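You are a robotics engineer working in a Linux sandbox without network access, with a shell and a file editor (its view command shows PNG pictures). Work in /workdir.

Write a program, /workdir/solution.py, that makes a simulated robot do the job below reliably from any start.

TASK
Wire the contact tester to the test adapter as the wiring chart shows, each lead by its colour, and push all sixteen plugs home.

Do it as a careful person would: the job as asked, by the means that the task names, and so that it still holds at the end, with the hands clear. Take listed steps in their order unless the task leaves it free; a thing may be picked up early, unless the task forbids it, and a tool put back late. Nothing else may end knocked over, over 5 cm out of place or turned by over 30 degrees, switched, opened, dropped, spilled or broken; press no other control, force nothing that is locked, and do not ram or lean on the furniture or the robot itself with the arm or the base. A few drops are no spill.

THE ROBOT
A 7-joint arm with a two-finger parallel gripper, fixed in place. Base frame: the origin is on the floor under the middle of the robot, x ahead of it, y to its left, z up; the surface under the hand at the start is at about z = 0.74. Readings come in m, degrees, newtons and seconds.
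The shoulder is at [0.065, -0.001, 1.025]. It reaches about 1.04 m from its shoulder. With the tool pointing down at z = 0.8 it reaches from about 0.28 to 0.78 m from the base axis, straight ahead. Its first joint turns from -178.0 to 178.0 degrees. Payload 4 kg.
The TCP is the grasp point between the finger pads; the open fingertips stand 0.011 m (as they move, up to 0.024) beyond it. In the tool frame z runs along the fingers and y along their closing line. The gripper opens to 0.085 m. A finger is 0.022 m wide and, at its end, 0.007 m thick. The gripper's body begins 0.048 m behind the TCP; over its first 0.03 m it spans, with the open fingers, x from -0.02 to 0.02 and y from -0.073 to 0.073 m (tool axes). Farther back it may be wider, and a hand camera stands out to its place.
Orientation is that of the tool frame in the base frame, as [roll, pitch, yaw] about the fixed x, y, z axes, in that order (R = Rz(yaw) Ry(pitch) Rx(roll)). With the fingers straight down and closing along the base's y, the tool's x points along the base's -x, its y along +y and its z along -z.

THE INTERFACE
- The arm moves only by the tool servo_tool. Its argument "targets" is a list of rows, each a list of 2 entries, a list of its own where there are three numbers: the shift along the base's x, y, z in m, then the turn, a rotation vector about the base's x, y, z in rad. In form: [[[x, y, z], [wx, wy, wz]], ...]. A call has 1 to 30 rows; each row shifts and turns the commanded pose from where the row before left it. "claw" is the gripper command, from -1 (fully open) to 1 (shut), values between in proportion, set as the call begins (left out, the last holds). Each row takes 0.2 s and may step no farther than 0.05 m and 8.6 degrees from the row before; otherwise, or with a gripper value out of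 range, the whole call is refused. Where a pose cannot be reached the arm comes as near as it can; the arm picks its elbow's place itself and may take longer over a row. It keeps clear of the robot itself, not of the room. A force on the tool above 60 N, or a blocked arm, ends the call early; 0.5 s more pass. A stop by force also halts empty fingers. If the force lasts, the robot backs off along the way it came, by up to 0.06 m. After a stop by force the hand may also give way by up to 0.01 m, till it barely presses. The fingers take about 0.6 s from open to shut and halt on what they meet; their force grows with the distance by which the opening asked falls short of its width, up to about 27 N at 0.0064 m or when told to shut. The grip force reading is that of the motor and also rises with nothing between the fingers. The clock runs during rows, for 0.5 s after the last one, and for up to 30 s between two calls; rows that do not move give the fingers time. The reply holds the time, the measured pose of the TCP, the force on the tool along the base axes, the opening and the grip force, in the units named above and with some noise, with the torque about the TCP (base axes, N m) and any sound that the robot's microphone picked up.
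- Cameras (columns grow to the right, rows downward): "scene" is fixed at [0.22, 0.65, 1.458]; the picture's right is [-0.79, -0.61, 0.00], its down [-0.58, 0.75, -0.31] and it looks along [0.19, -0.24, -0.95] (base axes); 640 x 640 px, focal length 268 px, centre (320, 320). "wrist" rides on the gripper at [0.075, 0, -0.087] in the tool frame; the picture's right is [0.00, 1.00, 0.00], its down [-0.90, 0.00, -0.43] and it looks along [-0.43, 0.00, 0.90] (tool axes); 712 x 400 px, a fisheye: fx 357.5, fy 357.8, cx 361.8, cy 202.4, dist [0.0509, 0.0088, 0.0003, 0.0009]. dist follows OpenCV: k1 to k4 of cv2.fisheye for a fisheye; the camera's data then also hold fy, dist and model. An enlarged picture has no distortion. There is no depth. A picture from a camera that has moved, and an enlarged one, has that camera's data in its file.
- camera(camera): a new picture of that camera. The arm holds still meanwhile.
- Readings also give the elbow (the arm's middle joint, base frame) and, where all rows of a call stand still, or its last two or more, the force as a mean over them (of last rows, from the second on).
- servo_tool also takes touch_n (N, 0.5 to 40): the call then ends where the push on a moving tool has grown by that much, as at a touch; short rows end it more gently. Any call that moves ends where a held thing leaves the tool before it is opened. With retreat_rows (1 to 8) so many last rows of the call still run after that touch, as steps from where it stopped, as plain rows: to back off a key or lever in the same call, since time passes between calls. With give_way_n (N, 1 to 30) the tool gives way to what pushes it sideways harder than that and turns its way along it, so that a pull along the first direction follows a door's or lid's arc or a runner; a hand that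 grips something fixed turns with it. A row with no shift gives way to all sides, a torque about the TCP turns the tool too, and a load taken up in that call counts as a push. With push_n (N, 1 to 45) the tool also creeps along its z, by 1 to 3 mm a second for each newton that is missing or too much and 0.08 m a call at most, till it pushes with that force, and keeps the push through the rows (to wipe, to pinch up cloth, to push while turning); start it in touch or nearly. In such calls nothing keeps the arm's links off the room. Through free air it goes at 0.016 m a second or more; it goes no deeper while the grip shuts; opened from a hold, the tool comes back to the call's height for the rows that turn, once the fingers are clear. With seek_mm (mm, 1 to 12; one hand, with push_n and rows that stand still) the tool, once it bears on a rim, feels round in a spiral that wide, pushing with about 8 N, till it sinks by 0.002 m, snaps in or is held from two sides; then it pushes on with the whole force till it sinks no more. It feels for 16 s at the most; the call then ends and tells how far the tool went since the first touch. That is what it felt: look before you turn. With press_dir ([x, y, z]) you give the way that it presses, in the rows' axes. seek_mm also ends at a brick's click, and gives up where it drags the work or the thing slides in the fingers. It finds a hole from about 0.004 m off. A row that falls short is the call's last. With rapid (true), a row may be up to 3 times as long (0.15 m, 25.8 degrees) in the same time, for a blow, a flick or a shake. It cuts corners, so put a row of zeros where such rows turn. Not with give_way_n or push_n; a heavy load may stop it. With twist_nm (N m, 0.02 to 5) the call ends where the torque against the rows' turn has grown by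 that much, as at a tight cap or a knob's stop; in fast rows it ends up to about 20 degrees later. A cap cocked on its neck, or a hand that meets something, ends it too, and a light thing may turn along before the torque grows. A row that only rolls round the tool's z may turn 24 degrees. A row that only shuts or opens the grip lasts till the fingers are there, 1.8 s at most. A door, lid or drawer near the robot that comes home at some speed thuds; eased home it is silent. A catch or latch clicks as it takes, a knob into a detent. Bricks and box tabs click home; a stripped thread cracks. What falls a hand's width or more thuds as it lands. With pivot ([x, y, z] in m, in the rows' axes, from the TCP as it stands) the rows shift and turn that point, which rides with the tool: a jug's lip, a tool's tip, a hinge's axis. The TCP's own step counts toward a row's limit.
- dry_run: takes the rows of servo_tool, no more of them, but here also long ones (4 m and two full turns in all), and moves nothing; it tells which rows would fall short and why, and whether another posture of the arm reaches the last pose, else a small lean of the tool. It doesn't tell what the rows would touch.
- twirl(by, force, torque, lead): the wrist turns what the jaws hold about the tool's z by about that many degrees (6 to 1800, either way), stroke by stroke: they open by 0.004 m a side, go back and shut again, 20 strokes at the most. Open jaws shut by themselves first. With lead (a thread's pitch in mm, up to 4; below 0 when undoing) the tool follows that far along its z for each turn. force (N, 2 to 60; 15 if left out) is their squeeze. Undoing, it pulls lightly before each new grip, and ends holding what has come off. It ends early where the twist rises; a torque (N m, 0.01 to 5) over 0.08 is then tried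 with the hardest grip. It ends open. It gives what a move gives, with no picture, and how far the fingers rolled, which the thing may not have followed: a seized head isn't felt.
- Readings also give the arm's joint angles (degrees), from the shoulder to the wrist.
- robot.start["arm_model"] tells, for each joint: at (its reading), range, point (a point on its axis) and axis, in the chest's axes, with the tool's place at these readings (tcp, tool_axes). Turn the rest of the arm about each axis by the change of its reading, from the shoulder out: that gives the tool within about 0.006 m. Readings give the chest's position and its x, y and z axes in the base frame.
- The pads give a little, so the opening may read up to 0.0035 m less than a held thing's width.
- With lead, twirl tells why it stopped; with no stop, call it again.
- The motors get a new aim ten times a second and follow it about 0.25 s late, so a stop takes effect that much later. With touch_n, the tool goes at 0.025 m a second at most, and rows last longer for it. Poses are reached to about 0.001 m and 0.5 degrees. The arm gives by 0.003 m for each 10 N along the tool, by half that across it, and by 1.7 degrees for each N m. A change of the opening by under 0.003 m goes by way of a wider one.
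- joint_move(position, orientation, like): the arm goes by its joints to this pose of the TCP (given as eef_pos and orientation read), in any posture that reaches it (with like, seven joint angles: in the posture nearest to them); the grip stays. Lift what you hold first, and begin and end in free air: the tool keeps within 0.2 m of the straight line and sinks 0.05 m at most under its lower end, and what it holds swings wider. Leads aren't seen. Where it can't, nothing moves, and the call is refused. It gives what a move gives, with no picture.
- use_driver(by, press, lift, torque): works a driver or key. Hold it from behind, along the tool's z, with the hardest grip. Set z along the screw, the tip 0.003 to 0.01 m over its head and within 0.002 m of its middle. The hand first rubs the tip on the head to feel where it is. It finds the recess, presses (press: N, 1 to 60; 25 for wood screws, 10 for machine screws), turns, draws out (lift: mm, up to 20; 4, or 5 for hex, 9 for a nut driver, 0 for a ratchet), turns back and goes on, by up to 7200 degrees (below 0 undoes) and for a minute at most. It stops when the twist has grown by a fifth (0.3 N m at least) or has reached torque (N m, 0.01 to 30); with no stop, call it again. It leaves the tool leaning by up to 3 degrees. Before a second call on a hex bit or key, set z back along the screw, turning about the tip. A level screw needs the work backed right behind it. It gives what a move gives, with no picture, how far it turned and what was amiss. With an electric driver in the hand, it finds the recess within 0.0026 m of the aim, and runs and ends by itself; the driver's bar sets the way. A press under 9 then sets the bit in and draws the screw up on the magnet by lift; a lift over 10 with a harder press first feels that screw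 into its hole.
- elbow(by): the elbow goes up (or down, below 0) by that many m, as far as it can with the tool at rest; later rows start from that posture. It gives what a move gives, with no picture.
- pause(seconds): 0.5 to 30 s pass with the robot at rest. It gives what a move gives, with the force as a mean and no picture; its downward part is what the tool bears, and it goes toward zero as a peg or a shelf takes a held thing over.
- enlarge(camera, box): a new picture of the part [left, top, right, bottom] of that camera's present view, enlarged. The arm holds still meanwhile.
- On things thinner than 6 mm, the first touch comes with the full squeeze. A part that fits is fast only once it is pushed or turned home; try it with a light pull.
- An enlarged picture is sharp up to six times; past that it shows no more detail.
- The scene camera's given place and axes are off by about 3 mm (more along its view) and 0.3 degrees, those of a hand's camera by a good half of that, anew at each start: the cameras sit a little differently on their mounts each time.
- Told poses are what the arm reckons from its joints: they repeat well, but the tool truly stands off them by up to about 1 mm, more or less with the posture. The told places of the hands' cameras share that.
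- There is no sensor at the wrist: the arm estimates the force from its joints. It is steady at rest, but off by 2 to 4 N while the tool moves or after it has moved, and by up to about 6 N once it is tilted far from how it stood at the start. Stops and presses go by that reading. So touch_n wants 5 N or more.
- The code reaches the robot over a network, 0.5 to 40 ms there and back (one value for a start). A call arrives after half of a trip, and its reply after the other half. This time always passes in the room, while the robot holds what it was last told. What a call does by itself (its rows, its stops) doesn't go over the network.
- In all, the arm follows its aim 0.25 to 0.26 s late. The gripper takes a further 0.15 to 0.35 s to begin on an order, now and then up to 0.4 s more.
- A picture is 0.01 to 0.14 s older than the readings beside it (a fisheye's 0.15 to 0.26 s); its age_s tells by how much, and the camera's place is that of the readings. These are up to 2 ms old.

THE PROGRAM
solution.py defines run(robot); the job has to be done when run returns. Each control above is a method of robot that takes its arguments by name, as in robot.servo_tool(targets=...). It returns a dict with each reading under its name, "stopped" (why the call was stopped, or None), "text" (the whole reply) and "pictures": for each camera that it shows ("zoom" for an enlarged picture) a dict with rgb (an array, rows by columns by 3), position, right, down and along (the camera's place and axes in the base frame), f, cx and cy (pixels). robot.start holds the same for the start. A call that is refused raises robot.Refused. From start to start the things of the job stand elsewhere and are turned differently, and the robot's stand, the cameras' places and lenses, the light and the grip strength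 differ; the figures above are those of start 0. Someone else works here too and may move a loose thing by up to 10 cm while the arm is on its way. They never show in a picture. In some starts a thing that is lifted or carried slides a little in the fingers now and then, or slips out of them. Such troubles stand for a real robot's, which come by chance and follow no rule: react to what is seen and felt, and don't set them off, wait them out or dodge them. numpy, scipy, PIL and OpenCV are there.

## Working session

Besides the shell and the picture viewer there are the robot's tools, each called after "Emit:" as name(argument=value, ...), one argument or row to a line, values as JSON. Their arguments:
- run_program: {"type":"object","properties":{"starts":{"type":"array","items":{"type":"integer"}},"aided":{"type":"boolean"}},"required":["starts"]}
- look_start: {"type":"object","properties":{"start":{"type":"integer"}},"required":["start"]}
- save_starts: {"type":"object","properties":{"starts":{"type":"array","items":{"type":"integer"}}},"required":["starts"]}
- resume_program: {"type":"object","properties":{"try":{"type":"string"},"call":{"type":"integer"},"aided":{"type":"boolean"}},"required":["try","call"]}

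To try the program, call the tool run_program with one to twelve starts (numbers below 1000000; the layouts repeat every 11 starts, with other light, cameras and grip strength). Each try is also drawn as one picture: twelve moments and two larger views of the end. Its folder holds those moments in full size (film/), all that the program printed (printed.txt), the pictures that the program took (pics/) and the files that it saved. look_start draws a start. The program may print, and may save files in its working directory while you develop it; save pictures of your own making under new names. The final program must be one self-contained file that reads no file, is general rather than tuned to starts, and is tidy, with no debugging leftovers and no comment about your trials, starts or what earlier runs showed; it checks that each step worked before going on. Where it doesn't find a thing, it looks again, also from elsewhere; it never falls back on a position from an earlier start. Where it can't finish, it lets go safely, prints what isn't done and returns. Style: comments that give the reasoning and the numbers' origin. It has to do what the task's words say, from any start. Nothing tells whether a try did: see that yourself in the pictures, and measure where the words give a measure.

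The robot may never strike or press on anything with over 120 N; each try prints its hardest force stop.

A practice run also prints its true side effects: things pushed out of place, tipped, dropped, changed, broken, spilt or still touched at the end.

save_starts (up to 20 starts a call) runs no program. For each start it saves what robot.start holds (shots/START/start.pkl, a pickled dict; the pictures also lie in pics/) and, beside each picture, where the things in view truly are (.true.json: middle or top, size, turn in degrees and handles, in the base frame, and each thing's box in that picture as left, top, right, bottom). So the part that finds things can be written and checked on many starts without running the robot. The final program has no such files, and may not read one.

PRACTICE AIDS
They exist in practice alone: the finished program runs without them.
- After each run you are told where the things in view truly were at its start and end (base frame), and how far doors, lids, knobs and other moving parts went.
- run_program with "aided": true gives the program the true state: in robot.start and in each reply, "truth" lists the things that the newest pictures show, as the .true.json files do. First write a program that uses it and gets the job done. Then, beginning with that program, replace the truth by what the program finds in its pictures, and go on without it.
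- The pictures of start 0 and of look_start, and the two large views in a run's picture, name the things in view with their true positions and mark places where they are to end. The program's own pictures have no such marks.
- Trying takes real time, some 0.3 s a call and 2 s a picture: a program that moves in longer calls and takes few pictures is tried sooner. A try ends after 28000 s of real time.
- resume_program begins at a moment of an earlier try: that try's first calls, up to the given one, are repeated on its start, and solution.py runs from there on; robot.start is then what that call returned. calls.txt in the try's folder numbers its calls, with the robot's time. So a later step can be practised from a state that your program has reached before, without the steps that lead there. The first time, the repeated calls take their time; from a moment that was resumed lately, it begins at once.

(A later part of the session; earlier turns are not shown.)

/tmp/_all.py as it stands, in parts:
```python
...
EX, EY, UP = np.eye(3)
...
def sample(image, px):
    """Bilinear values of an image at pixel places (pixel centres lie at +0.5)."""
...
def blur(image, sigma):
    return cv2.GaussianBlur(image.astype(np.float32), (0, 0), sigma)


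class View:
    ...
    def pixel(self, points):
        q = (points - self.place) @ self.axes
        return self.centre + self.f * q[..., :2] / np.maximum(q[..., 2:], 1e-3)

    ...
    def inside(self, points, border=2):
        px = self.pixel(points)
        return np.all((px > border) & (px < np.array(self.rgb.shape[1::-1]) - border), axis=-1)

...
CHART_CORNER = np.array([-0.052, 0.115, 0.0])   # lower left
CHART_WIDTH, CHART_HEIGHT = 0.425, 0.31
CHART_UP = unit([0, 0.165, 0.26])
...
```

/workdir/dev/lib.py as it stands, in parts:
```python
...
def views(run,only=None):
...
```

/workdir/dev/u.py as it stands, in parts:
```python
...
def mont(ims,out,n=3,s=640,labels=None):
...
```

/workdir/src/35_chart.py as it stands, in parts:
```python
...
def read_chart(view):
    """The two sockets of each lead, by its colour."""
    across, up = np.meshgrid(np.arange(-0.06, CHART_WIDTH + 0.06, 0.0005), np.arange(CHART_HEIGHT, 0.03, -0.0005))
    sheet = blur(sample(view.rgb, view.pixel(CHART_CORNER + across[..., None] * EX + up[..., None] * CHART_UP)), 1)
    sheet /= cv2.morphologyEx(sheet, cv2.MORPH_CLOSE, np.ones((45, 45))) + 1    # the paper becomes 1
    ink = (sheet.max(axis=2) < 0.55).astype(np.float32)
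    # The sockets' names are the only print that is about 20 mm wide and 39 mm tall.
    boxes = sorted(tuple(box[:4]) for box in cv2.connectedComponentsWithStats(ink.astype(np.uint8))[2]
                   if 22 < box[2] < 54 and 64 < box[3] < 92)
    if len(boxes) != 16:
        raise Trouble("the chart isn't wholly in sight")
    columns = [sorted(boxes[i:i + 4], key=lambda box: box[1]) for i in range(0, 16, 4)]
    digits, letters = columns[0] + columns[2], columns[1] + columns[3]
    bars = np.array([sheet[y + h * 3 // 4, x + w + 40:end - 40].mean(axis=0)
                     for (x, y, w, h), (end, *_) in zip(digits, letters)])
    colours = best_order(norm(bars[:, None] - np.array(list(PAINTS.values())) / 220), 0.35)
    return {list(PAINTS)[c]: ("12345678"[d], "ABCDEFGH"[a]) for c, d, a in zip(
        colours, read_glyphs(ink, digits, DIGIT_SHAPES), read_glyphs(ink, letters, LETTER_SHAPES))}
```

```bash
cd /workdir; sed -n 250,463p src/50_work.py; cat src/60_job.py src/90_dev.py
```

```text
        plug on the open mat with the pin pointing away from the robot."""
        arm, tail = self.arm, self.held.at(TAIL_END)
        inward = np.sign(PANEL_MIDDLE[0] - side[0]) * EX
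        spot = side - 0.03 * inward + 0.03 * EY
        top = OVER_WIRES + LEAD_HANG
        places = np.array([over * [1, 1, 0] + 0.28 * UP, over * [1, 1, 0] + top * UP, spot + top * UP,
                           spot + (LEAD_HANG - 0.01) * UP,
                           spot + 0.06 * inward - 0.10 * EY + (LEAD_HANG - 0.10) * UP,
                           spot + 0.13 * inward - 0.11 * EY + 0.24 * UP])
        R = tool_axes(*grid(np.arange(0, 181, 15.0), np.arange(20, 91, 10.0)))
        ease = np.min([arm.ease(place - R @ tail, R) for place in places], axis=0)
        R = R[np.argmax(3 * np.minimum(ease, 0.7) - norm(turn_of(R @ arm.aim[1].T)))]
        log("  haul", over, ease.max())  #D
        self.go(places[0] - R @ tail, R, 0.2, tail, step=0.03)
        arm.travel([(place - R @ tail, R) for place in places[1:3]], step=0.015, rest=6)
        arm.look(spot + 0.1 * UP)  #D
        arm.travel([(place - R @ tail, R) for place in places[3:]], step=0.015)
        self.expect_plug()

    def put_down(self, spot):
        """Lays the held plug on the mat: pin first, then tipping it over toward its wire."""
        arm, tip = self.arm, self.held.at(PIN_END)
        heading, dip = grid(np.arange(-180, 180, 15.0), [45.0, 60, 75, 90])
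        R = tool_axes(heading, dip)
        lowest = np.minimum((R @ tip)[:, 2], (R @ (fingertip(0) * UP - 0.011 * EX))[:, 2])
        p = spot - (R @ tip) * [1, 1, 0] + (0.004 - lowest[:, None]) * UP
        cost = (dip / 20 + self.roll_to(p, R) / 45 + 100 * (arm.ease(p, R) < 0.1)
                + 100 * (clearance(p, R, PICK_OPENING) < 0.001))
        i = cost.argmin()
        self.go(p[i] + 0.02 * UP, R[i], point=tip, step=0.03)
        arm.move(p[i], step=0.004, touch_n=6)
        self.let_go()

    def let_go(self):
        """Opens the fingers and draws them straight up out of the wires."""
        arm, self.held = self.arm, None
        arm.grip(PICK_OPENING)
        p, R = arm.aim
        p = p - 0.02 * R[:, 2]
        arm.follow(arm.path([(p, R), (p + UP * max(0, OVER_WIRES + 0.035 - p[2]), R)], step=0.015))

    # ----- plugging in -----

    def plan_stance(self, name):
        """Tool axes with the held plug upright over a socket. Little roll keeps the wire from
        winding round the fingers; the camera should look past the standing plugs."""
        arm, held = self.arm, self.held
        heading = np.arange(-180, 180, 5.0)
        R = tool_axes(heading, np.full_like(heading, 90 + pitch_of(held)))
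        p = SOCKETS[name] - R @ held.at(BODY_HALF)
        ease = np.minimum(arm.ease(p, R), arm.ease(p + 0.11 * UP, R))
        boxes, standing = hand_boxes(PICK_OPENING), self.standing()
        cost = (3 * (1 - ease) + (self.roll_to(p, R) / 60) ** 2 + 100 * (ease < 0)
                + 100 * (clearance(p + 0.015 * UP, R, PICK_OPENING) < 0.005)
                + 5 * crowding(p, R, boxes, standing)
                + 0.3 * np.sqrt(crowding(p, R, boxes, standing + 0.03 * UP))
                + 0.3 * np.sqrt(crowding(p, R, (0.01, -0.018, -0.06, 0.06, 0.018, 0.06), standing)))
        i = cost.argmin()
        log("  stance", name, heading[i], ease[i], cost[i])  #D
        return R[i]

    def carry(self, name, anchor):
        """Brings the pin over a socket. If the lead's other plug is in, the way is a high arc round
        that one, so that no slack trails through the standing plugs."""
        arm, R, tip = self.arm, self.plan_stance(name), self.held.at(PIN_END)
        goal = SOCKETS[name] + (OVER_WIRES - PANEL_Z) * UP
        if anchor is not None:
            start = self.pin_tip()
            places = np.linspace(start, goal, 7)[:-1]
            away = norm((places - SOCKETS[anchor])[:, :2])
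            # With both plugs upright, their tips are as far apart as their tails.
            places[:, 2] = PANEL_Z - 0.018 + np.sqrt(np.maximum(LEAD_REACH ** 2 - away ** 2, 0.1 ** 2))
            places[0, 2] = OVER_WIRES
            stations = [(places[0] - arm.aim[1] @ tip, arm.aim[1])]
            for place in places[1:]:
                while place[2] > OVER_WIRES and arm.ease(place - R @ tip, R) < 0.1:
                    place[2] -= 0.01
                stations.append((place - R @ tip, R))
            arm.travel(stations + [(goal - R @ tip, R)], tip, step=0.03)
        else:
            self.go(goal - R @ tip, R, point=tip, step=0.03)
        self.expect_plug()

    def pin_tip(self):
        p, R = self.arm.pose
        return p + R @ self.held.at(PIN_END)

    def upright(self, spot):
        """The tool pose, at its present heading, with the plug upright and its tip at a spot."""
        R = tool_axes(heading_of(self.arm.aim[1][:, 0]), 90 + pitch_of(self.held))
        return spot - R @ self.held.at(PIN_END), R

    def peck(self, spot):
        """Lowers the pin on a spot till it meets something; returns the height of its tip."""
        arm = self.arm
        p, R = self.upright(spot + 0.008 * UP)
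        if self.pin_tip()[2] < PANEL_Z + 0.003:
            arm.move(np.append(arm.aim[0][:2], p[2]), step=0.008)
        arm.move(p, R, step=0.006)
        # Friction in the joints leaves the arm a millimetre or two off, so it corrects on the way.
        for _ in range(2):
            arm.move(arm.aim[0] - 0.7 * (self.pin_tip() - spot) * [1, 1, 0] - 0.002 * UP)
        error = (self.pin_tip() - spot) * [1, 1, 0]
        arm.move(arm.aim[0] - 0.7 * error - 0.014 * UP, step=0.0025, touch_n=8)
        log("  peck", (error * 1000).round(1), ((self.pin_tip() - spot) * 1000).round(1), arm.force.round(1), bool(arm.reply["stopped"]))  #D
        return self.pin_tip()[2]

    def find_hole(self, name):
        """Gets the pin a few millimetres into a socket. Returns whether it did."""
        arm, socket = self.arm, SOCKETS[name]
        arm.move(*self.upright(socket + 0.016 * UP), step=0.015, rest=2)
        view = self.check_held(0.6, 270)
        if not self.straight():
            return False
        px = find_ring(view, socket, 0.004)
        if px is not None:
            socket = view.at_height(px, PANEL_Z)
        log("  ring", None if px is None else ((socket - SOCKETS[name]) * 1000).round(1))  #D
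        ahead, aside = (level(heading_of(arm.aim[1][:, 0]) + a) for a in (0, 90))
        # A touch beside the hole tells how far the tip really is from the camera.
        floor = self.peck(socket + 0.006 * aside)
        if not arm.reply["stopped"]:
            raise Trouble("the pin isn't where it was seen")
        sight = unit(self.held.at(PIN_END) - arm.mount[0])
        if abs(floor - PANEL_Z - 0.003) > 0.001:        # else it may stand on a wire
            self.held.centre = self.held.centre + sight * (FLOOR_Z - floor) / (arm.pose[1] @ sight)[2]
        return any(self.peck(socket + 0.0025 * (a * ahead + b * aside)) < PANEL_Z - 0.004
                   for a, b in [(0, 0), (1, 0), (-1, 0), (0, 1), (0, -1), (2, 0), (-2, 0)])

    def sweep(self, name, reach):
        """Rakes wires away from a socket with the pin, which never crosses them on the way back."""
        arm, socket = self.arm, SOCKETS[name]
        arm.move(np.append(arm.aim[0][:2], self.upright(socket + 0.006 * UP)[0][2]), step=0.006)
        places = [socket + 0.002 * UP]
        for way in (reach * EY, -reach * EY, 0.014 * EX, -0.014 * EX):    # the neighbours are near in x
            places += [socket + 0.005 * unit(way) + 0.001 * UP, socket + way + 0.001 * UP, places[0]]
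        arm.follow(arm.path([self.upright(place) for place in places], step=0.008))

    def push(self):
        """Pushes the held plug the rest of the way. Returns whether it snapped home."""
        arm = self.arm
        # It takes about 17 N, for which the arm gives 5 to 10 mm.
        rest = 0.018 - (PANEL_Z - self.pin_tip()[2])
        arm.move(arm.pose[0] - (rest + 0.013) * UP, step=0.003, touch_n=24)
        log("  push", ((self.pin_tip()[2] - PANEL_Z) * 1000).round(1), arm.force.round(1), arm.heard, bool(arm.reply["stopped"]), arm.opening, arm.reply["finger_force"])  #D
        home = "snap" in arm.heard
        arm.unload()
        return home

    def press(self, name):
        """Presses on the shoulders of a standing plug, where the fingers can't slide. Starts with
        open fingers round the plug, and returns how high it still stands."""
        arm, socket = self.arm, SOCKETS[name]
        R = tool_axes(heading_of(arm.aim[1][:, 0]), 90.0)
        home = socket + (2 * BODY_HALF + fingertip(0.009)) * UP
        arm.move(home + 0.016 * UP, R, step=0.01)
        arm.grip(0.009)     # the tail's root is that thick
        arm.move(home - 0.02 * UP, step=0.003, touch_n=30)
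        height = (arm.pose[0] - home)[2]
        log("  press", ((arm.pose[0] - home) * 1000).round(1), arm.force.round(1), arm.heard, bool(arm.reply["stopped"]), arm.opening)  #D
        snapped = "snap" in arm.heard
        arm.unload()
        return 0.0 if snapped else height

    def insert(self, colour, name, anchor):
        arm = self.arm
        for attempt in range(4):
            if not self.straight():
                self.straighten()
                self.carry(name, anchor)
            elif attempt == 0:
                self.carry(name, anchor)
            else:
                self.sweep(name, 0.02 + 0.005 * attempt)
            if not self.find_hole(name):
                continue
            home = self.push()
            self.plugged[name] = colour
            if not home:
                arm.grip(PICK_OPENING)
                height = self.press(name)
                home = abs(height) < 0.0015
                if height < -0.003:
                    del self.plugged[name]
                    raise Trouble("the plug doesn't stand in its socket")
            if home or attempt == 3:
                break
            self.unplug(name, height)
        else:
            raise Trouble("the pin didn't find its socket")
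        self.headings[name] = heading_of(arm.aim[1][:, 0])
        self.let_go()
        arm.look(SOCKETS[name], 300)  #D
        log("RESULT", colour, name, "home" if home else "NOT HOME")  #D

    def unplug(self, name, height=0.0):
        """Draws out a standing plug, starting with the fingers over it."""
        arm = self.arm
        self.held = Plug(np.array([-0.002, 0, 0.020]), pitched(WORK_PITCH))
        arm.grip(PICK_OPENING)
        arm.move(*self.upright(SOCKETS[name] + (height - 0.018) * UP), step=0.008)
        arm.grip(0)
        log("  unplug", arm.opening)  #D
        self.expect_plug()
        del self.plugged[name]
        arm.move(arm.aim[0] + 0.03 * UP, step=0.004)
        log("  unplugged", arm.heard, arm.force, arm.opening)  #D

    def hover(self, name):
        """Goes over a standing plug, turned as when it went in."""
        R = tool_axes(self.headings[name], 90.0)
        self.go(SOCKETS[name] * [1, 1, 0] + (OVER_WIRES + fingertip(0)) * UP, R, opening=PICK_OPENING)


# ---------------------------------------------------------------------------
# The job
# ---------------------------------------------------------------------------
def side_of(place):
    return SIDES[int(place[0] > PANEL_MIDDLE[0])]


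def in_the_open(plug):
    """Does it lie on the mat beside the boxes?"""
    return 0 < plug.centre[2] < 0.045 and not TESTER[0] < plug.centre[0] < ADAPTER[3]


class Job:
    def __init__(self, robot):
        self.robot = robot
        self.arm = Arm(robot)
        self.worker = Worker(self.arm)
        self.chart = {}         # colour: its two sockets
        self.sides = {}         # colour: the side on which the lead was last seen

    def prepare(self):
        calibrate(self.arm, self.robot.start["pictures"]["scene"])
        middle = CHART_CORNER + CHART_WIDTH / 2 * EX + 0.15 * CHART_UP
        views = self.worker.survey(middle, unit([0, 1, -0.9]), 0.45, EX)
        self.chart = read_chart(views[0])
        if self.chart != read_chart(views[1]):
            raise Trouble("two readings of the chart differ")
        log(self.chart)  #D
        surveys = [self.worker.survey(side) for side in SIDES]
        for colour in self.chart:
            found = [find_plugs(views, colour)[:2] for views in surveys]
            self.sides[colour] = SIDES[np.argmax([sum(plug.score ** 4 for plug in plugs) for plugs in found])]

    def search(self, colour):
        """Looks in one place after another; yields the loose plugs of a colour where it sees any."""
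        side = self.sides[colour]
        outward = np.sign(side[0] - PANEL_MIDDLE[0]) * EX
        places = [(side, -UP), (side - 0.12 * EY, unit([0, 0.5, -1])), (PANEL_MIDDLE + 0.1 * outward, -UP),
                  (PANEL_MIDDLE - 0.1 * outward, -UP), (side + 0.12 * (outward + EY), -UP),
                  (SIDES.sum(axis=0) - side, -UP)]
        for place, sight in places:
            views = self.worker.survey(place, sight)
            plugs = [plug for plug in find_plugs(views, colour) if plug.score > 0.64 and all(
                norm(plug.centre - SOCKETS[name] - 0.02 * UP) > 0.02 for name in self.worker.plugged)]
            log(colour, "x", plugs)  #D
            if plugs:
                yield plugs, Clutter(views)

    def choose(self, colour, anchor):
        """The plug to take next, as (plug, grasp, clutter) or None, and all plugs seen on the way."""
        seen, options = [], []
        for plugs, clutter in self.search(colour):
            for plug in plugs[:1 if anchor else 2]:
                seen.append(plug)
                grasp = self.worker.plan_grasp(plug, clutter)
                if grasp:
                    # The plug that is left behind swings away from the one taken, so the one nearer
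                    # to the chart or to the bench's edge goes first.
                    outer = np.sign(plug.centre[1] - np.mean([other.centre[1] for other in plugs[:2]]))
                    bonus = outer * np.interp(plug.centre[1], (-0.15, -0.08, 0.02, 0.12), (-2, 0, 0, 2.5))
                    options.append((grasp.cost - bonus + 20 * (not in_the_open(plug)), plug, grasp, clutter))
            if any(cost < 20 for cost, *_ in options) or (anchor and max(plug.score for plug in seen) > 0.72):
                break
        return min(options, key=lambda option: option[0], default=None), seen

    def fish(self, colour, anchor, seen):
        """Fetches a plug that the fingers can't get at onto the open mat, by its twin."""
        worker = self.worker
        log("FISH", colour, anchor, seen)  #D
        worker.hover(anchor)
        worker.unplug(anchor)
        worker.haul(seen[0].centre if seen else SOCKETS[anchor], self.sides[colour])
        worker.insert(colour, anchor, None)

    def advance(self, colour):
        """One step toward having both plugs of a lead in."""
        worker = self.worker
        free = [name for name in self.chart[colour] if name not in worker.plugged]
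        anchor = next((name for name in self.chart[colour] if name not in free), None)
        option, seen = self.choose(colour, anchor)
        if anchor and (option is None or option[0] + 4 * len(worker.misses) > 26):
            worker.misses.clear()
            return self.fish(colour, anchor, seen)
        if option is None:
            raise Trouble(f"no {colour} plug can be taken")
        _, plug, grasp, clutter = option
        worker.pick(colour, plug, grasp, clutter)
        self.sides[colour] = side = side_of(plug.centre)
        twins = [other for other in seen if norm(other.centre - plug.centre) > 0.012]
        if not anchor and not any(map(in_the_open, twins)):
            worker.haul((twins or [plug])[0].centre, side)
        worker.insert(colour, min(free, key=lambda name: abs(SOCKETS[name][0] - side[0])), anchor)
        worker.misses.clear()

    def recover(self, colour):
        """Empties the hand after a mishap, putting a plug down on the mat if it can."""
        worker = self.worker
        try:
            if worker.held is not None:
                worker.expect_plug()
                worker.put_down(self.sides[colour])
                return
        except Trouble as trouble:
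            log("TROUBLE2", trouble)  #D
            pass
        worker.let_go()

    def connect(self, colour):
        for _ in range(8):
            if all(name in self.worker.plugged for name in self.chart[colour]):
                break
            try:
                self.advance(colour)
            except Trouble as trouble:
                log("TROUBLE", trouble)  #D
                self.recover(colour)

    def order(self):
        """Short leads first: long ones sag onto the panel between their sockets."""
        return sorted(self.chart, key=lambda colour: norm(np.subtract(*map(SOCKETS.get, self.chart[colour]))).round(3))


import time as _time, pickle as _pickle
np.set_printoptions(precision=4, suppress=True, linewidth=200, legacy="1.25")
_T0 = _time.time(); _ARM = [None]; _N = [0]; _VIEWS = []
def log(*a):
    arm = _ARM[0]
    a = [round(float(x), 4) if isinstance(x, (float, np.floating)) else x for x in a]
    with open("log.txt", "a") as f:
        print("[%d %.0f/%.0f]" % (_N[0], arm.reply.get("time_s", 0) if arm else 0, _time.time() - _T0), *a, file=f)
def dump(name, *a):
    _pickle.dump(a, open(name + ".pkl", "wb"))
class _Count:
    def __init__(s, r): s._r = r; s.start = r.start; s.Refused = r.Refused
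    def __getattr__(s, k):
        def f(**kw):
            _N[0] += 1
            r = getattr(s._r, k)(**kw)
            s.truth = r.get("truth")
            if r.get("stopped") and "as much as was asked" not in r["stopped"]: log("STOP", r["stopped"][:200])
            if "would fall short" in r: log("DRY", r["text"][:200])
            if r.get("heard"): log("HEARD", r["heard"])
            return r
        return f
_look = Arm.look
def _look2(self, target, size=400):
    v = _look(self, target, size)
    v.n = _N[0]
    with open("views.pkl", "ab") as f:
        _pickle.dump(dict(n=_N[0], f=v.f, cx=v.centre[0], cy=v.centre[1], place=v.place, axes=v.axes, tool=v.tool, opening=v.opening, truth=self.robot.truth, origin=self.origin, frame=self.frame, sum=int(v.rgb.sum())), f)
    return v
Arm.look = _look2
_init = Arm.__init__
def _init2(self, robot):
    _init(self, _Count(robot)); _ARM[0] = self
    log("wall", _time.strftime("%H:%M:%S"))
Arm.__init__ = _init2
```

```bash
cd /workdir; cat dev/sh.py dev/lib.py dev/picks.py dev/lg.sh dev/u.py; ls runs/015_start1 runs/015_start1/pics; cat runs/015_start1/printed.txt | tail -20
```

```text
"python3 sh.py run cols size n1 n2 ... | keyword(s) from the log"
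from lib import *
import re
run=sys.argv[1];cols=int(sys.argv[2]);size=int(sys.argv[3]);keys=sys.argv[4:]
ims=[];L=[]
for run in run.split(','):
    d=glob.glob('/workdir/runs/*'+run)[0]
    ns={}
    for k in keys:
        if k.isdigit(): ns[int(k)]=''
        elif re.fullmatch(r'\d+-\d+',k):
            a,b=map(int,k.split('-'));ns.update({n:'' for n in range(a,b+1)})
        else:
            for l in open(d+'/log.txt'):
                m=re.match(r'\[(\d+) \S+\s+(.*)',l)
                if m and re.search(k,m[2]): ns[int(m[1])]=m[2][:40]
    V=views(run,set(ns))
    for n,v in V.items(): ims.append(v.rgb);L.append('%s %d %s'%(run.split('start')[-1],n,ns[n]))
mont(ims,'../pics/a.png',cols,size,L);print(len(ims))
import glob, pickle, json, os, sys
_src=''.join(open(f).read() for f in sorted(glob.glob('/workdir/src/[1-8]*.py')))
open('/tmp/_all.py','w').write(_src)
exec(compile(_src,'/tmp/_all.py','exec'))
from u import mont, Image
np.set_printoptions(precision=4,suppress=True,linewidth=180,legacy='1.25')
def log(*a): pass
def dump(*a): pass
def views(run,only=None):
    "dict call number -> View of a try"
    run=glob.glob('/workdir/runs/*'+run)[0]
    fs=sorted(glob.glob(run+'/pics/*_zoom.json'),key=lambda f:int(os.path.basename(f).split('_')[0])); J=[json.load(open(f)) for f in fs]
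    out={};k=0
    with open(run+'/views.pkl','rb') as f:
        while True:
            try: d=pickle.load(f)
            except EOFError: break
            pb=d['origin']+d['frame']@d['place']
            while not (abs(J[k]['f']-d['f'])<.06 and abs(J[k]['cx']-d['cx'])<.06 and abs(J[k]['cy']-d['cy'])<.06 and norm(pb-J[k]['position'])<0.012): k+=1
            if only is None or d['n'] in only:
                d['rgb']=np.array(Image.open(fs[k][:-4]+'png').convert('RGB'))
                v=View(d,d['place'],d['axes']);v.tool=d['tool'];v.opening=d['opening'];v.d=d;v.n=d['n'];out[d['n']]=v
            k+=1
    return out
import re,sys,glob
"one line per plug; -q prints only the lines that aren't plain"
quiet='-q' in sys.argv
for d in sorted(sum([glob.glob('/workdir/runs/'+a+'*') for a in sys.argv[1:] if a[0]!='-'],[])):
    g='';line='';out=[];last=''
    for l in open(d+'/log.txt'):
        m=re.match(r'\[(\d+) (\S+)\s+(.*)',l)
        if not m: continue
        n,t=m[1],m[3];last=m[2]
        short=lambda s:re.sub(r'\s+',' ',re.sub(r'(\d)\.\d*(?=[ \]])',r'\1',s)).replace('Plug(','').replace(' up0','').replace(')','').replace('[ ','[').replace(' x [',' ').replace('s0.','.')
        if re.match(r'[a-z]+ x \[',t):
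            if line: out.append(line)
            line=n+' '+short(t)[:-1]
        elif t.startswith('grasp'): g=t
        elif t.startswith('gripped'):
            m=re.search(r'\[\s*(\S+)\s+(\S+).*pitch (\S+) skew (\S+) lean (\S+) lift (\S+)',g)
            line+=' | y%.0f p%s'%(float(m[2]),m[3])+''.join(' %s%g'%(k,v) for k,v in [('k',float(m[4])),('l',float(m[5])),('+',float(m[6])*1000)] if v)
            w=1000*float(t.split()[1]);line+=' w%.1f'%w if abs(w-13.2)>0.7 else ''
        elif t.startswith('held'):
            m=re.search(r'\] (\S+) (\S+)',t);line+=' %.0f/%s'%(float(m[1]),m[2][1:])
        elif t.startswith('peck'): line+='*'
        elif t.startswith('TROUBLE'): line+=' !'+n+' '+t[8:40]
        elif t.startswith('HEARD'):
            if t[6:]!='snap': line+=' !%s %s'%(n,t[6:])
        elif t.startswith('press'): line+=' !%s press%s'%(n,short(t[5:t.index(']')+1]))
        elif re.match(r'FISH|haul|unplug |STOP|SNAG|INSPECT',t): line+=' !%s %s'%(n,t[:60] if t[0] in 'SI' else t.split()[0])
        elif t.startswith('RESULT'): line+=' '+' '.join(t.split()[2:]).replace(' home','')
    out.append(line)
    print('==',d.split('/')[-1],last)
    for line in out:
        if not quiet or '!' in line or line.count('*')!=2 or line.count('/')!=2: print(line)
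#!/bin/bash
# lg.sh run from to [exclude]
awk -v a=$2 -v b=$3 '/^\[/{n=substr($1,2)+0; if(n>=a&&n<=b) print}' /workdir/runs/*$1/log.txt | grep -v "${4:-zzzz}" | cut -c1-${W:-170}
import numpy as np, json, cv2, pickle, glob
from PIL import Image
np.set_printoptions(precision=4,suppress=True,linewidth=160)
def load(path):
    d=json.load(open(path.replace('.png','.json')))
    for k in ('position','right','down','along','dist'):
        if k in d: d[k]=np.array(d[k],float)
    d['rgb']=np.array(Image.open(path).convert('RGB'))
    return d
def ray(p,uv):
    uv=np.asarray(uv,float)
    x=(uv[...,0]-p['cx'])/p['f']; y=(uv[...,1]-p['cy'])/p.get('fy',p['f'])
    if p.get('model')=='fisheye':
        rd=np.hypot(x,y)+1e-12; t=rd.copy(); k=p['dist']
        for _ in range(8): t=rd/(1+k[0]*t**2+k[1]*t**4+k[2]*t**6+k[3]*t**8)
        s=np.tan(t)/rd; x=x*s;y=y*s
    d=x[...,None]*p['right']+y[...,None]*p['down']+p['along']
    return d/np.linalg.norm(d,axis=-1,keepdims=True)
def proj(p,P):
    d=np.asarray(P,float)-p['position']; x=d@p['right'];y=d@p['down'];z=d@p['along']
    if p.get('model')=='fisheye':
        r=np.hypot(x,y)+1e-12;t=np.arctan2(r,z);k=p['dist']
        s=t*(1+k[0]*t**2+k[1]*t**4+k[2]*t**6+k[3]*t**8)/r
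    else: s=1/z
    return np.stack([p['cx']+p['f']*x*s,p['cy']+p.get('fy',p['f'])*y*s],-1)
def onz(p,uv,z):
    d=ray(p,uv); return p['position']+d*((z-p['position'][2])/d[...,2])[...,None]
def onplane(p,uv,o,n):
    d=ray(p,uv); return p['position']+d*(((np.array(o)-p['position'])@n)/(d@n))[...,None]
def tri(obs):
    A=np.zeros((3,3));b=np.zeros(3)
    for p,uv in obs:
        d=ray(p,uv);M=np.eye(3)-np.outer(d,d);A+=M;b+=M@p['position']
    return np.linalg.solve(A,b)
def mont(ims,out,n=3,s=640,labels=None):
    rows=(len(ims)+n-1)//n
    ims=[Image.open(i).convert('RGB') if isinstance(i,str) else Image.fromarray(i) for i in ims]
    ims=[i.resize((s,int(s*i.size[1]/i.size[0])),Image.LANCZOS) for i in ims]
    h=max(i.size[1] for i in ims)
    W=Image.new('RGB',(n*s,rows*h))
    for i,im in enumerate(ims):
        if labels:
            a=np.array(im);cv2.putText(a,str(labels[i]),(4,16),0,0.55,(0,0,0),3);cv2.putText(a,str(labels[i]),(4,16),0,0.55,(255,255,0),1);im=Image.fromarray(a)
        W.paste(im,((i%n)*s,(i//n)*h))
    W.save(out)
runs/015_start1:
calls.txt
film
film.png
log.txt
pics
printed.txt
solution.py
views.pkl

runs/015_start1/pics:
000_scene.json
000_scene.png
000_wrist.json
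000_wrist.png
003_zoom.json
003_zoom.png
005_zoom.json
005_zoom.png
009_zoom.json
009_zoom.png
011_zoom.json
011_zoom.png
013_zoom.json
013_zoom.png
Traceback (most recent call last):
  File "solution.py", line 1574, in run
    j=Job(robot);j.prepare();w=j.worker;arm=j.arm
                 ~~~~~~~~~^^
  File "solution.py", line 1440, in prepare
    self.chart = read_chart(views[0])
                 ~~~~~~~~~~^^^^^^^^^^
  File "solution.py", line 687, in read_chart
    raise Trouble("the chart isn't wholly in sight")
<run_path>.Trouble: the chart isn't wholly in sight
```

```bash
cd /workdir/dev; python3 sh.py 015_start1,015_start5,015_start8,015_start0 4 440 9-14
```

```text
8
```

View /workdir/pics/a.png

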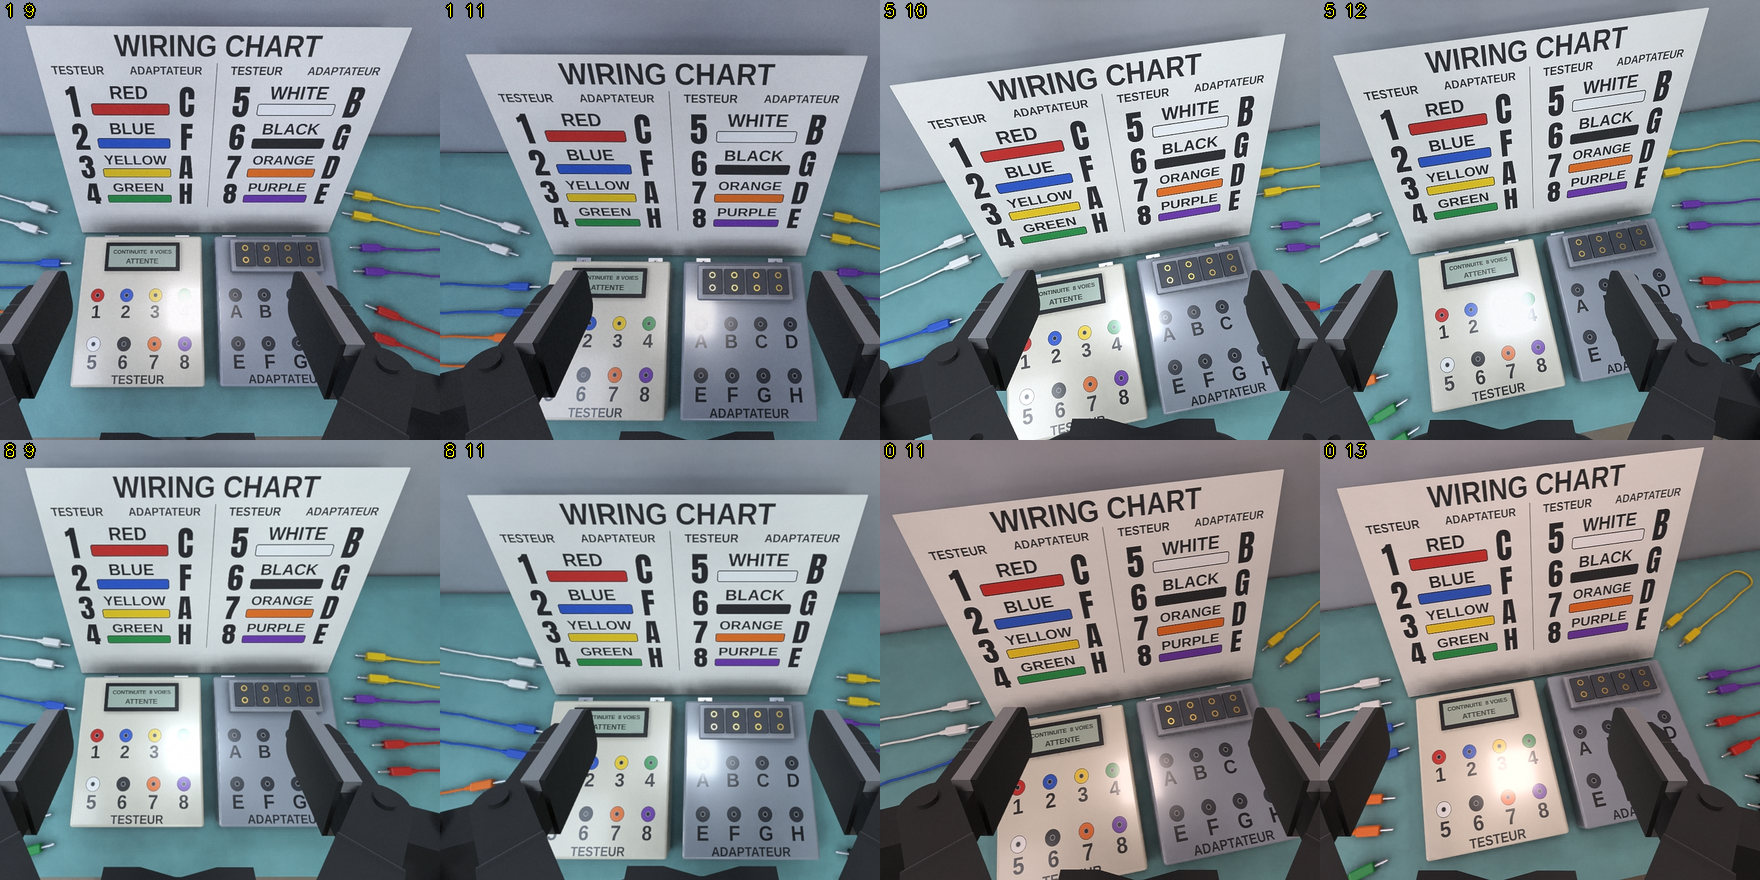

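```bash
cd /workdir/dev; cat > g16.py <<'E'
from lib import *
ims=[]
for run in ['015_start1','015_start5','015_start8','015_start0']:
    for n,view in views(run,set(range(9,14))).items():
        across, up = np.meshgrid(np.arange(-0.06, CHART_WIDTH + 0.06, 0.0005), np.arange(CHART_HEIGHT, 0.03, -0.0005))
        sheet = blur(sample(view.rgb, view.pixel(CHART_CORNER + across[..., None] * EX + up[..., None] * CHART_UP)), 1)
        sheet /= cv2.morphologyEx(sheet, cv2.MORPH_CLOSE, np.ones((45, 45))) + 1    # the paper becomes 1
        ink = (sheet.max(axis=2) < 0.55).astype(np.float32)
        st=cv2.connectedComponentsWithStats(ink.astype(np.uint8))[2]
        boxes = sorted(tuple(box[:4]) for box in st if 18 < box[2] < 64 and 54 < box[3] < 102)
        print(run,n,len(boxes),[(b[2],b[3]) for b in boxes])
        im=(np.clip(sheet,0,1)*255).astype(np.uint8).copy()
        for x,y,w,h in boxes: cv2.rectangle(im,(x,y),(x+w,y+h),(255,0,0),2)
        ims.append(im)
mont(ims,'../pics/a.png',3,600)
E
python3 g16.py
```

```text
015_start1 9 17 [(40, 76), (40, 75), (42, 75), (26, 77), (39, 76), (37, 76), (37, 76), (31, 76), (39, 73), (41, 77), (40, 76), (39, 75), (38, 75), (32, 75), (38, 76), (38, 77), (42, 81)]
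015_start1 11 16 [(42, 76), (41, 75), (27, 77), (43, 75), (38, 76), (40, 75), (38, 75), (30, 76), (41, 76), (41, 75), (39, 73), (39, 75), (38, 75), (38, 75), (31, 74), (39, 77)]
015_start5 10 17 [(41, 77), (40, 76), (43, 75), (27, 77), (40, 77), (38, 76), (38, 75), (31, 77), (39, 74), (41, 77), (41, 76), (39, 76), (39, 76), (39, 76), (32, 76), (39, 77), (24, 86)]
015_start5 12 16 [(41, 77), (40, 76), (43, 76), (27, 78), (40, 77), (38, 75), (38, 77), (32, 77), (39, 75), (41, 75), (39, 76), (41, 77), (39, 76), (33, 76), (39, 76), (39, 78)]
015_start8 9 17 [(41, 75), (39, 74), (42, 74), (26, 77), (39, 75), (37, 74), (37, 76), (30, 76), (38, 73), (41, 77), (40, 75), (39, 75), (38, 75), (31, 74), (38, 75), (37, 77), (40, 78)]
015_start8 11 16 [(41, 75), (39, 74), (27, 77), (42, 74), (37, 76), (40, 74), (37, 74), (31, 75), (40, 77), (40, 75), (39, 74), (39, 72), (38, 74), (37, 75), (31, 74), (38, 76)]
015_start0 11 16 [(41, 77), (40, 75), (42, 76), (27, 77), (39, 76), (37, 77), (38, 76), (31, 77), (41, 77), (39, 74), (40, 76), (39, 76), (39, 76), (32, 75), (38, 76), (38, 78)]
015_start0 13 16 [(40, 77), (40, 75), (42, 76), (27, 78), (40, 77), (38, 76), (38, 77), (31, 77), (39, 74), (39, 77), (40, 78), (39, 76), (39, 76), (32, 76), (38, 76), (39, 78)]
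```

View /workdir/pics/a.png

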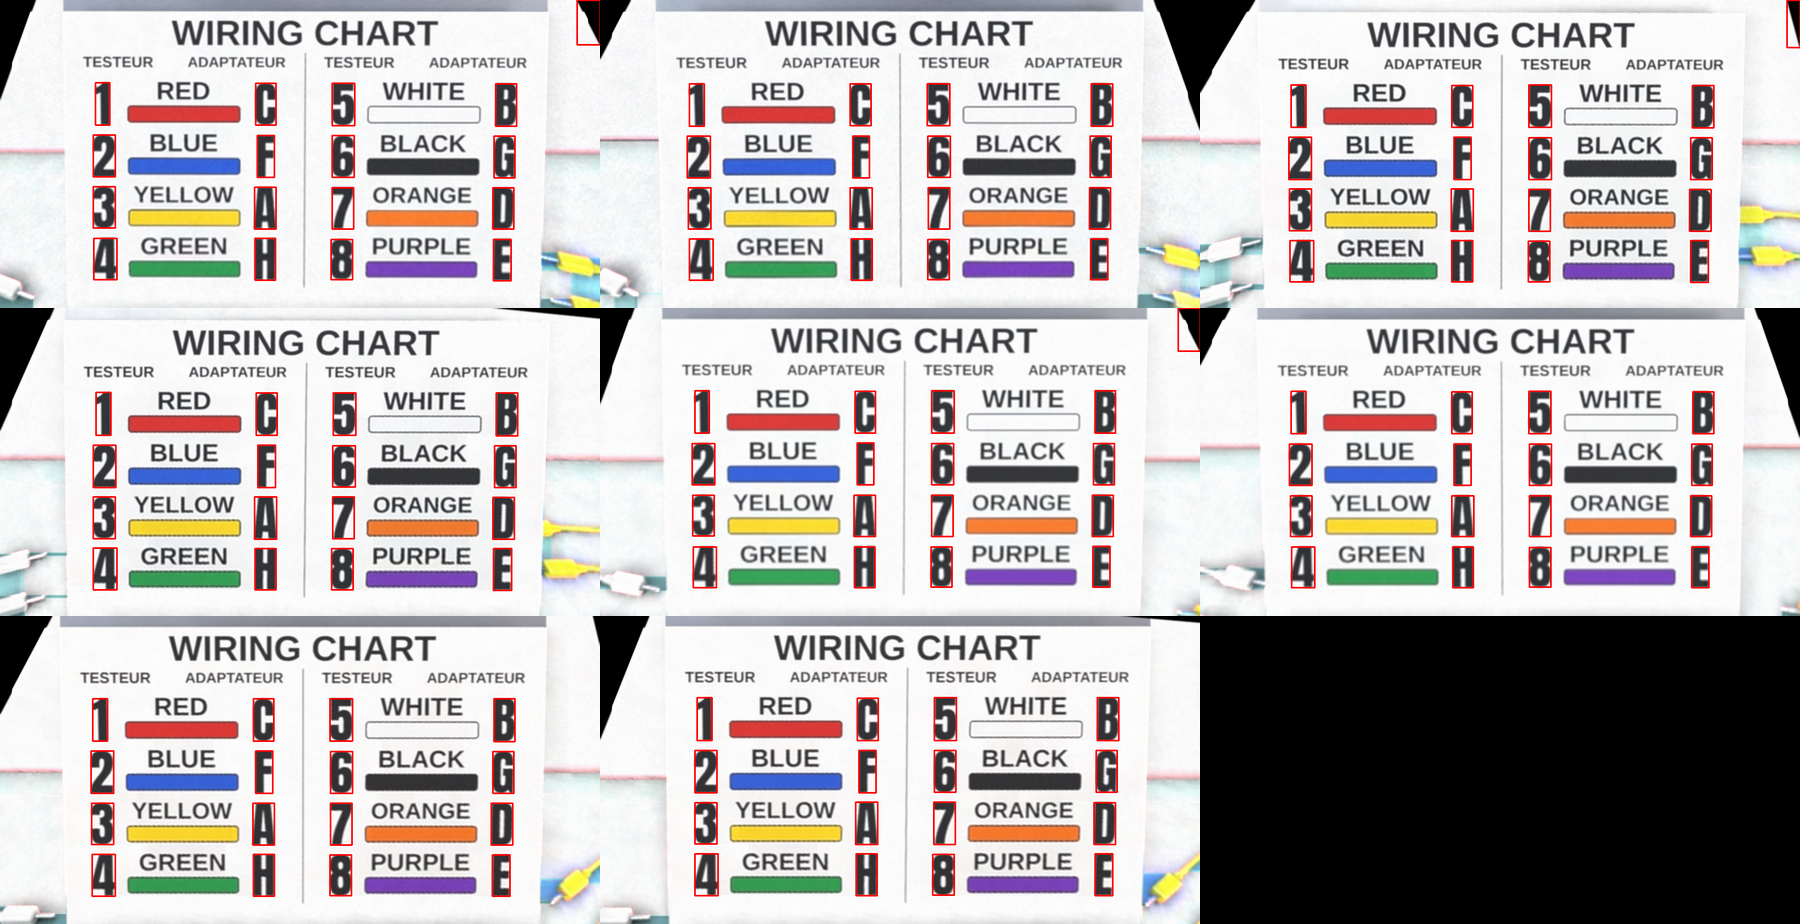

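```bash
cd /workdir; python3 - <<'E'
p='src/35_chart.py';s=open(p).read()
a=s.index("    across, up = np.meshgrid");b=s.index("    if len(boxes) != 16")
s=s[:a]+'''    across, up = np.meshgrid(np.arange(-0.02, CHART_WIDTH + 0.02, 0.0005),
                             np.arange(CHART_HEIGHT, 0.03, -0.0005))
    points = CHART_CORNER + across[..., None] * EX + up[..., None] * CHART_UP
    sheet = blur(sample(view.rgb, view.pixel(points)), 1)
    sheet /= cv2.morphologyEx(sheet, cv2.MORPH_CLOSE, np.ones((45, 45))) + 1    # the paper becomes 1
    ink = ((sheet.max(axis=2) < 0.55) & view.inside(points, 5)).astype(np.float32)
    # The sockets' names are the only print that is about 20 mm wide and 38 mm tall, and they
    # stand in columns of four.
    boxes = [tuple(box[:4]) for box in cv2.connectedComponentsWithStats(ink.astype(np.uint8))[2]
             if 20 < box[2] < 54 and 64 < box[3] < 90]
    middles = np.array([x + w / 2 for x, _, w, _ in boxes])
    boxes = sorted(box for box, x in zip(boxes, middles) if np.sum(abs(middles - x) < 25) == 4)
'''+s[b:]
open(p,'w').write(s)
E
cd dev; python3 - <<'E'
from lib import *
for run in ['015_start1','015_start5','015_start8','015_start0','015_start3','015_start17']:
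    for n,view in list(views(run,set(range(5,16))).items())[:2]: print(run,n,read_chart(view))
E
python3 sh.py 015_start3 4 480 880-2000; grep -c . ../runs/015_start3/log.txt; tail -12 ../runs/015_start3/log.txt
```

```text
015_start1 9 {'red': ('1', 'C'), 'blue': ('2', 'F'), 'yellow': ('3', 'A'), 'green': ('4', 'H'), 'white': ('5', 'B'), 'black': ('6', 'G'), 'orange': ('7', 'D'), 'purple': ('8', 'E')}
015_start1 11 {'red': ('1', 'C'), 'blue': ('2', 'F'), 'yellow': ('3', 'A'), 'green': ('4', 'H'), 'white': ('5', 'B'), 'black': ('6', 'G'), 'orange': ('7', 'D'), 'purple': ('8', 'E')}
015_start5 10 {'red': ('1', 'C'), 'blue': ('2', 'F'), 'yellow': ('3', 'A'), 'green': ('4', 'H'), 'white': ('5', 'B'), 'black': ('6', 'G'), 'orange': ('7', 'D'), 'purple': ('8', 'E')}
015_start5 12 {'red': ('1', 'C'), 'blue': ('2', 'F'), 'yellow': ('3', 'A'), 'green': ('4', 'H'), 'white': ('5', 'B'), 'black': ('6', 'G'), 'orange': ('7', 'D'), 'purple': ('8', 'E')}
015_start8 9 {'red': ('1', 'C'), 'blue': ('2', 'F'), 'yellow': ('3', 'A'), 'green': ('4', 'H'), 'white': ('5', 'B'), 'black': ('6', 'G'), 'orange': ('7', 'D'), 'purple': ('8', 'E')}
015_start8 11 {'red': ('1', 'C'), 'blue': ('2', 'F'), 'yellow': ('3', 'A'), 'green': ('4', 'H'), 'white': ('5', 'B'), 'black': ('6', 'G'), 'orange': ('7', 'D'), 'purple': ('8', 'E')}
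015_start0 11 {'red': ('1', 'C'), 'blue': ('2', 'F'), 'yellow': ('3', 'A'), 'green': ('4', 'H'), 'white': ('5', 'B'), 'black': ('6', 'G'), 'orange': ('7', 'D'), 'purple': ('8', 'E')}
015_start0 13 {'red': ('1', 'C'), 'blue': ('2', 'F'), 'yellow': ('3', 'A'), 'green': ('4', 'H'), 'white': ('5', 'B'), 'black': ('6', 'G'), 'orange': ('7', 'D'), 'purple': ('8', 'E')}
015_start3 8 {'red': ('1', 'C'), 'blue': ('2', 'F'), 'yellow': ('3', 'A'), 'green': ('4', 'H'), 'white': ('5', 'B'), 'black': ('6', 'G'), 'orange': ('7', 'D'), 'purple': ('8', 'E')}
015_start3 10 {'red': ('1', 'C'), 'blue': ('2', 'F'), 'yellow': ('3', 'A'), 'green': ('4', 'H'), 'white': ('5', 'B'), 'black': ('6', 'G'), 'orange': ('7', 'D'), 'purple': ('8', 'E')}
015_start17 11 {'red': ('1', 'C'), 'blue': ('2', 'F'), 'yellow': ('3', 'A'), 'green': ('4', 'H'), 'white': ('5', 'B'), 'black': ('6', 'G'), 'orange': ('7', 'D'), 'purple': ('8', 'E')}
015_start17 13 {'red': ('1', 'C'), 'blue': ('2', 'F'), 'yellow': ('3', 'A'), 'green': ('4', 'H'), 'white': ('5', 'B'), 'black': ('6', 'G'), 'orange': ('7', 'D'), 'purple': ('8', 'E')}
383
[736 1115/1478] HEARD snap
[736 1117/1478]   push -18.3 [ 2.8 -5.1 24.1] snap False 0.0127 39.1
[740 1120/1482] RESULT red 1 home
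[743 1127/1486] panel red
[743 1127/1486] survey [ 0.063 -0.033  0.07 ] 210.0 100.0 1.5321
[748 1133/1491] inspect
[748 1133/1491] survey [ 0.063 -0.033  0.07 ] 140.0 65.0 3.3883
[752 1138/1495] inspect
[752 1138/1495] survey [ 0.263 -0.033  0.07 ] 220.0 100.0 2.8131
[756 1142/1500] inspect
[756 1142/1500] survey [ 0.263 -0.033  0.07 ] 150.0 40.0 0.1742
[760 1147/1504] inspectTraceback (most recent call last):
  File "/workdir/dev/sh.py", line 19, in <module>
    mont(ims,'../pics/a.png',cols,size,L);print(len(ims))
    ~~~~^^^^^^^^^^^^^^^^^^^^^^^^^^^^^^^^^
  File "/workdir/dev/u.py", line 39, in mont
    h=max(i.size[1] for i in ims)
ValueError: max() iterable argument is empty
```

```bash
cd /workdir/dev; python3 sh.py 015_start3 3 640 743-760
```

```text
9
```

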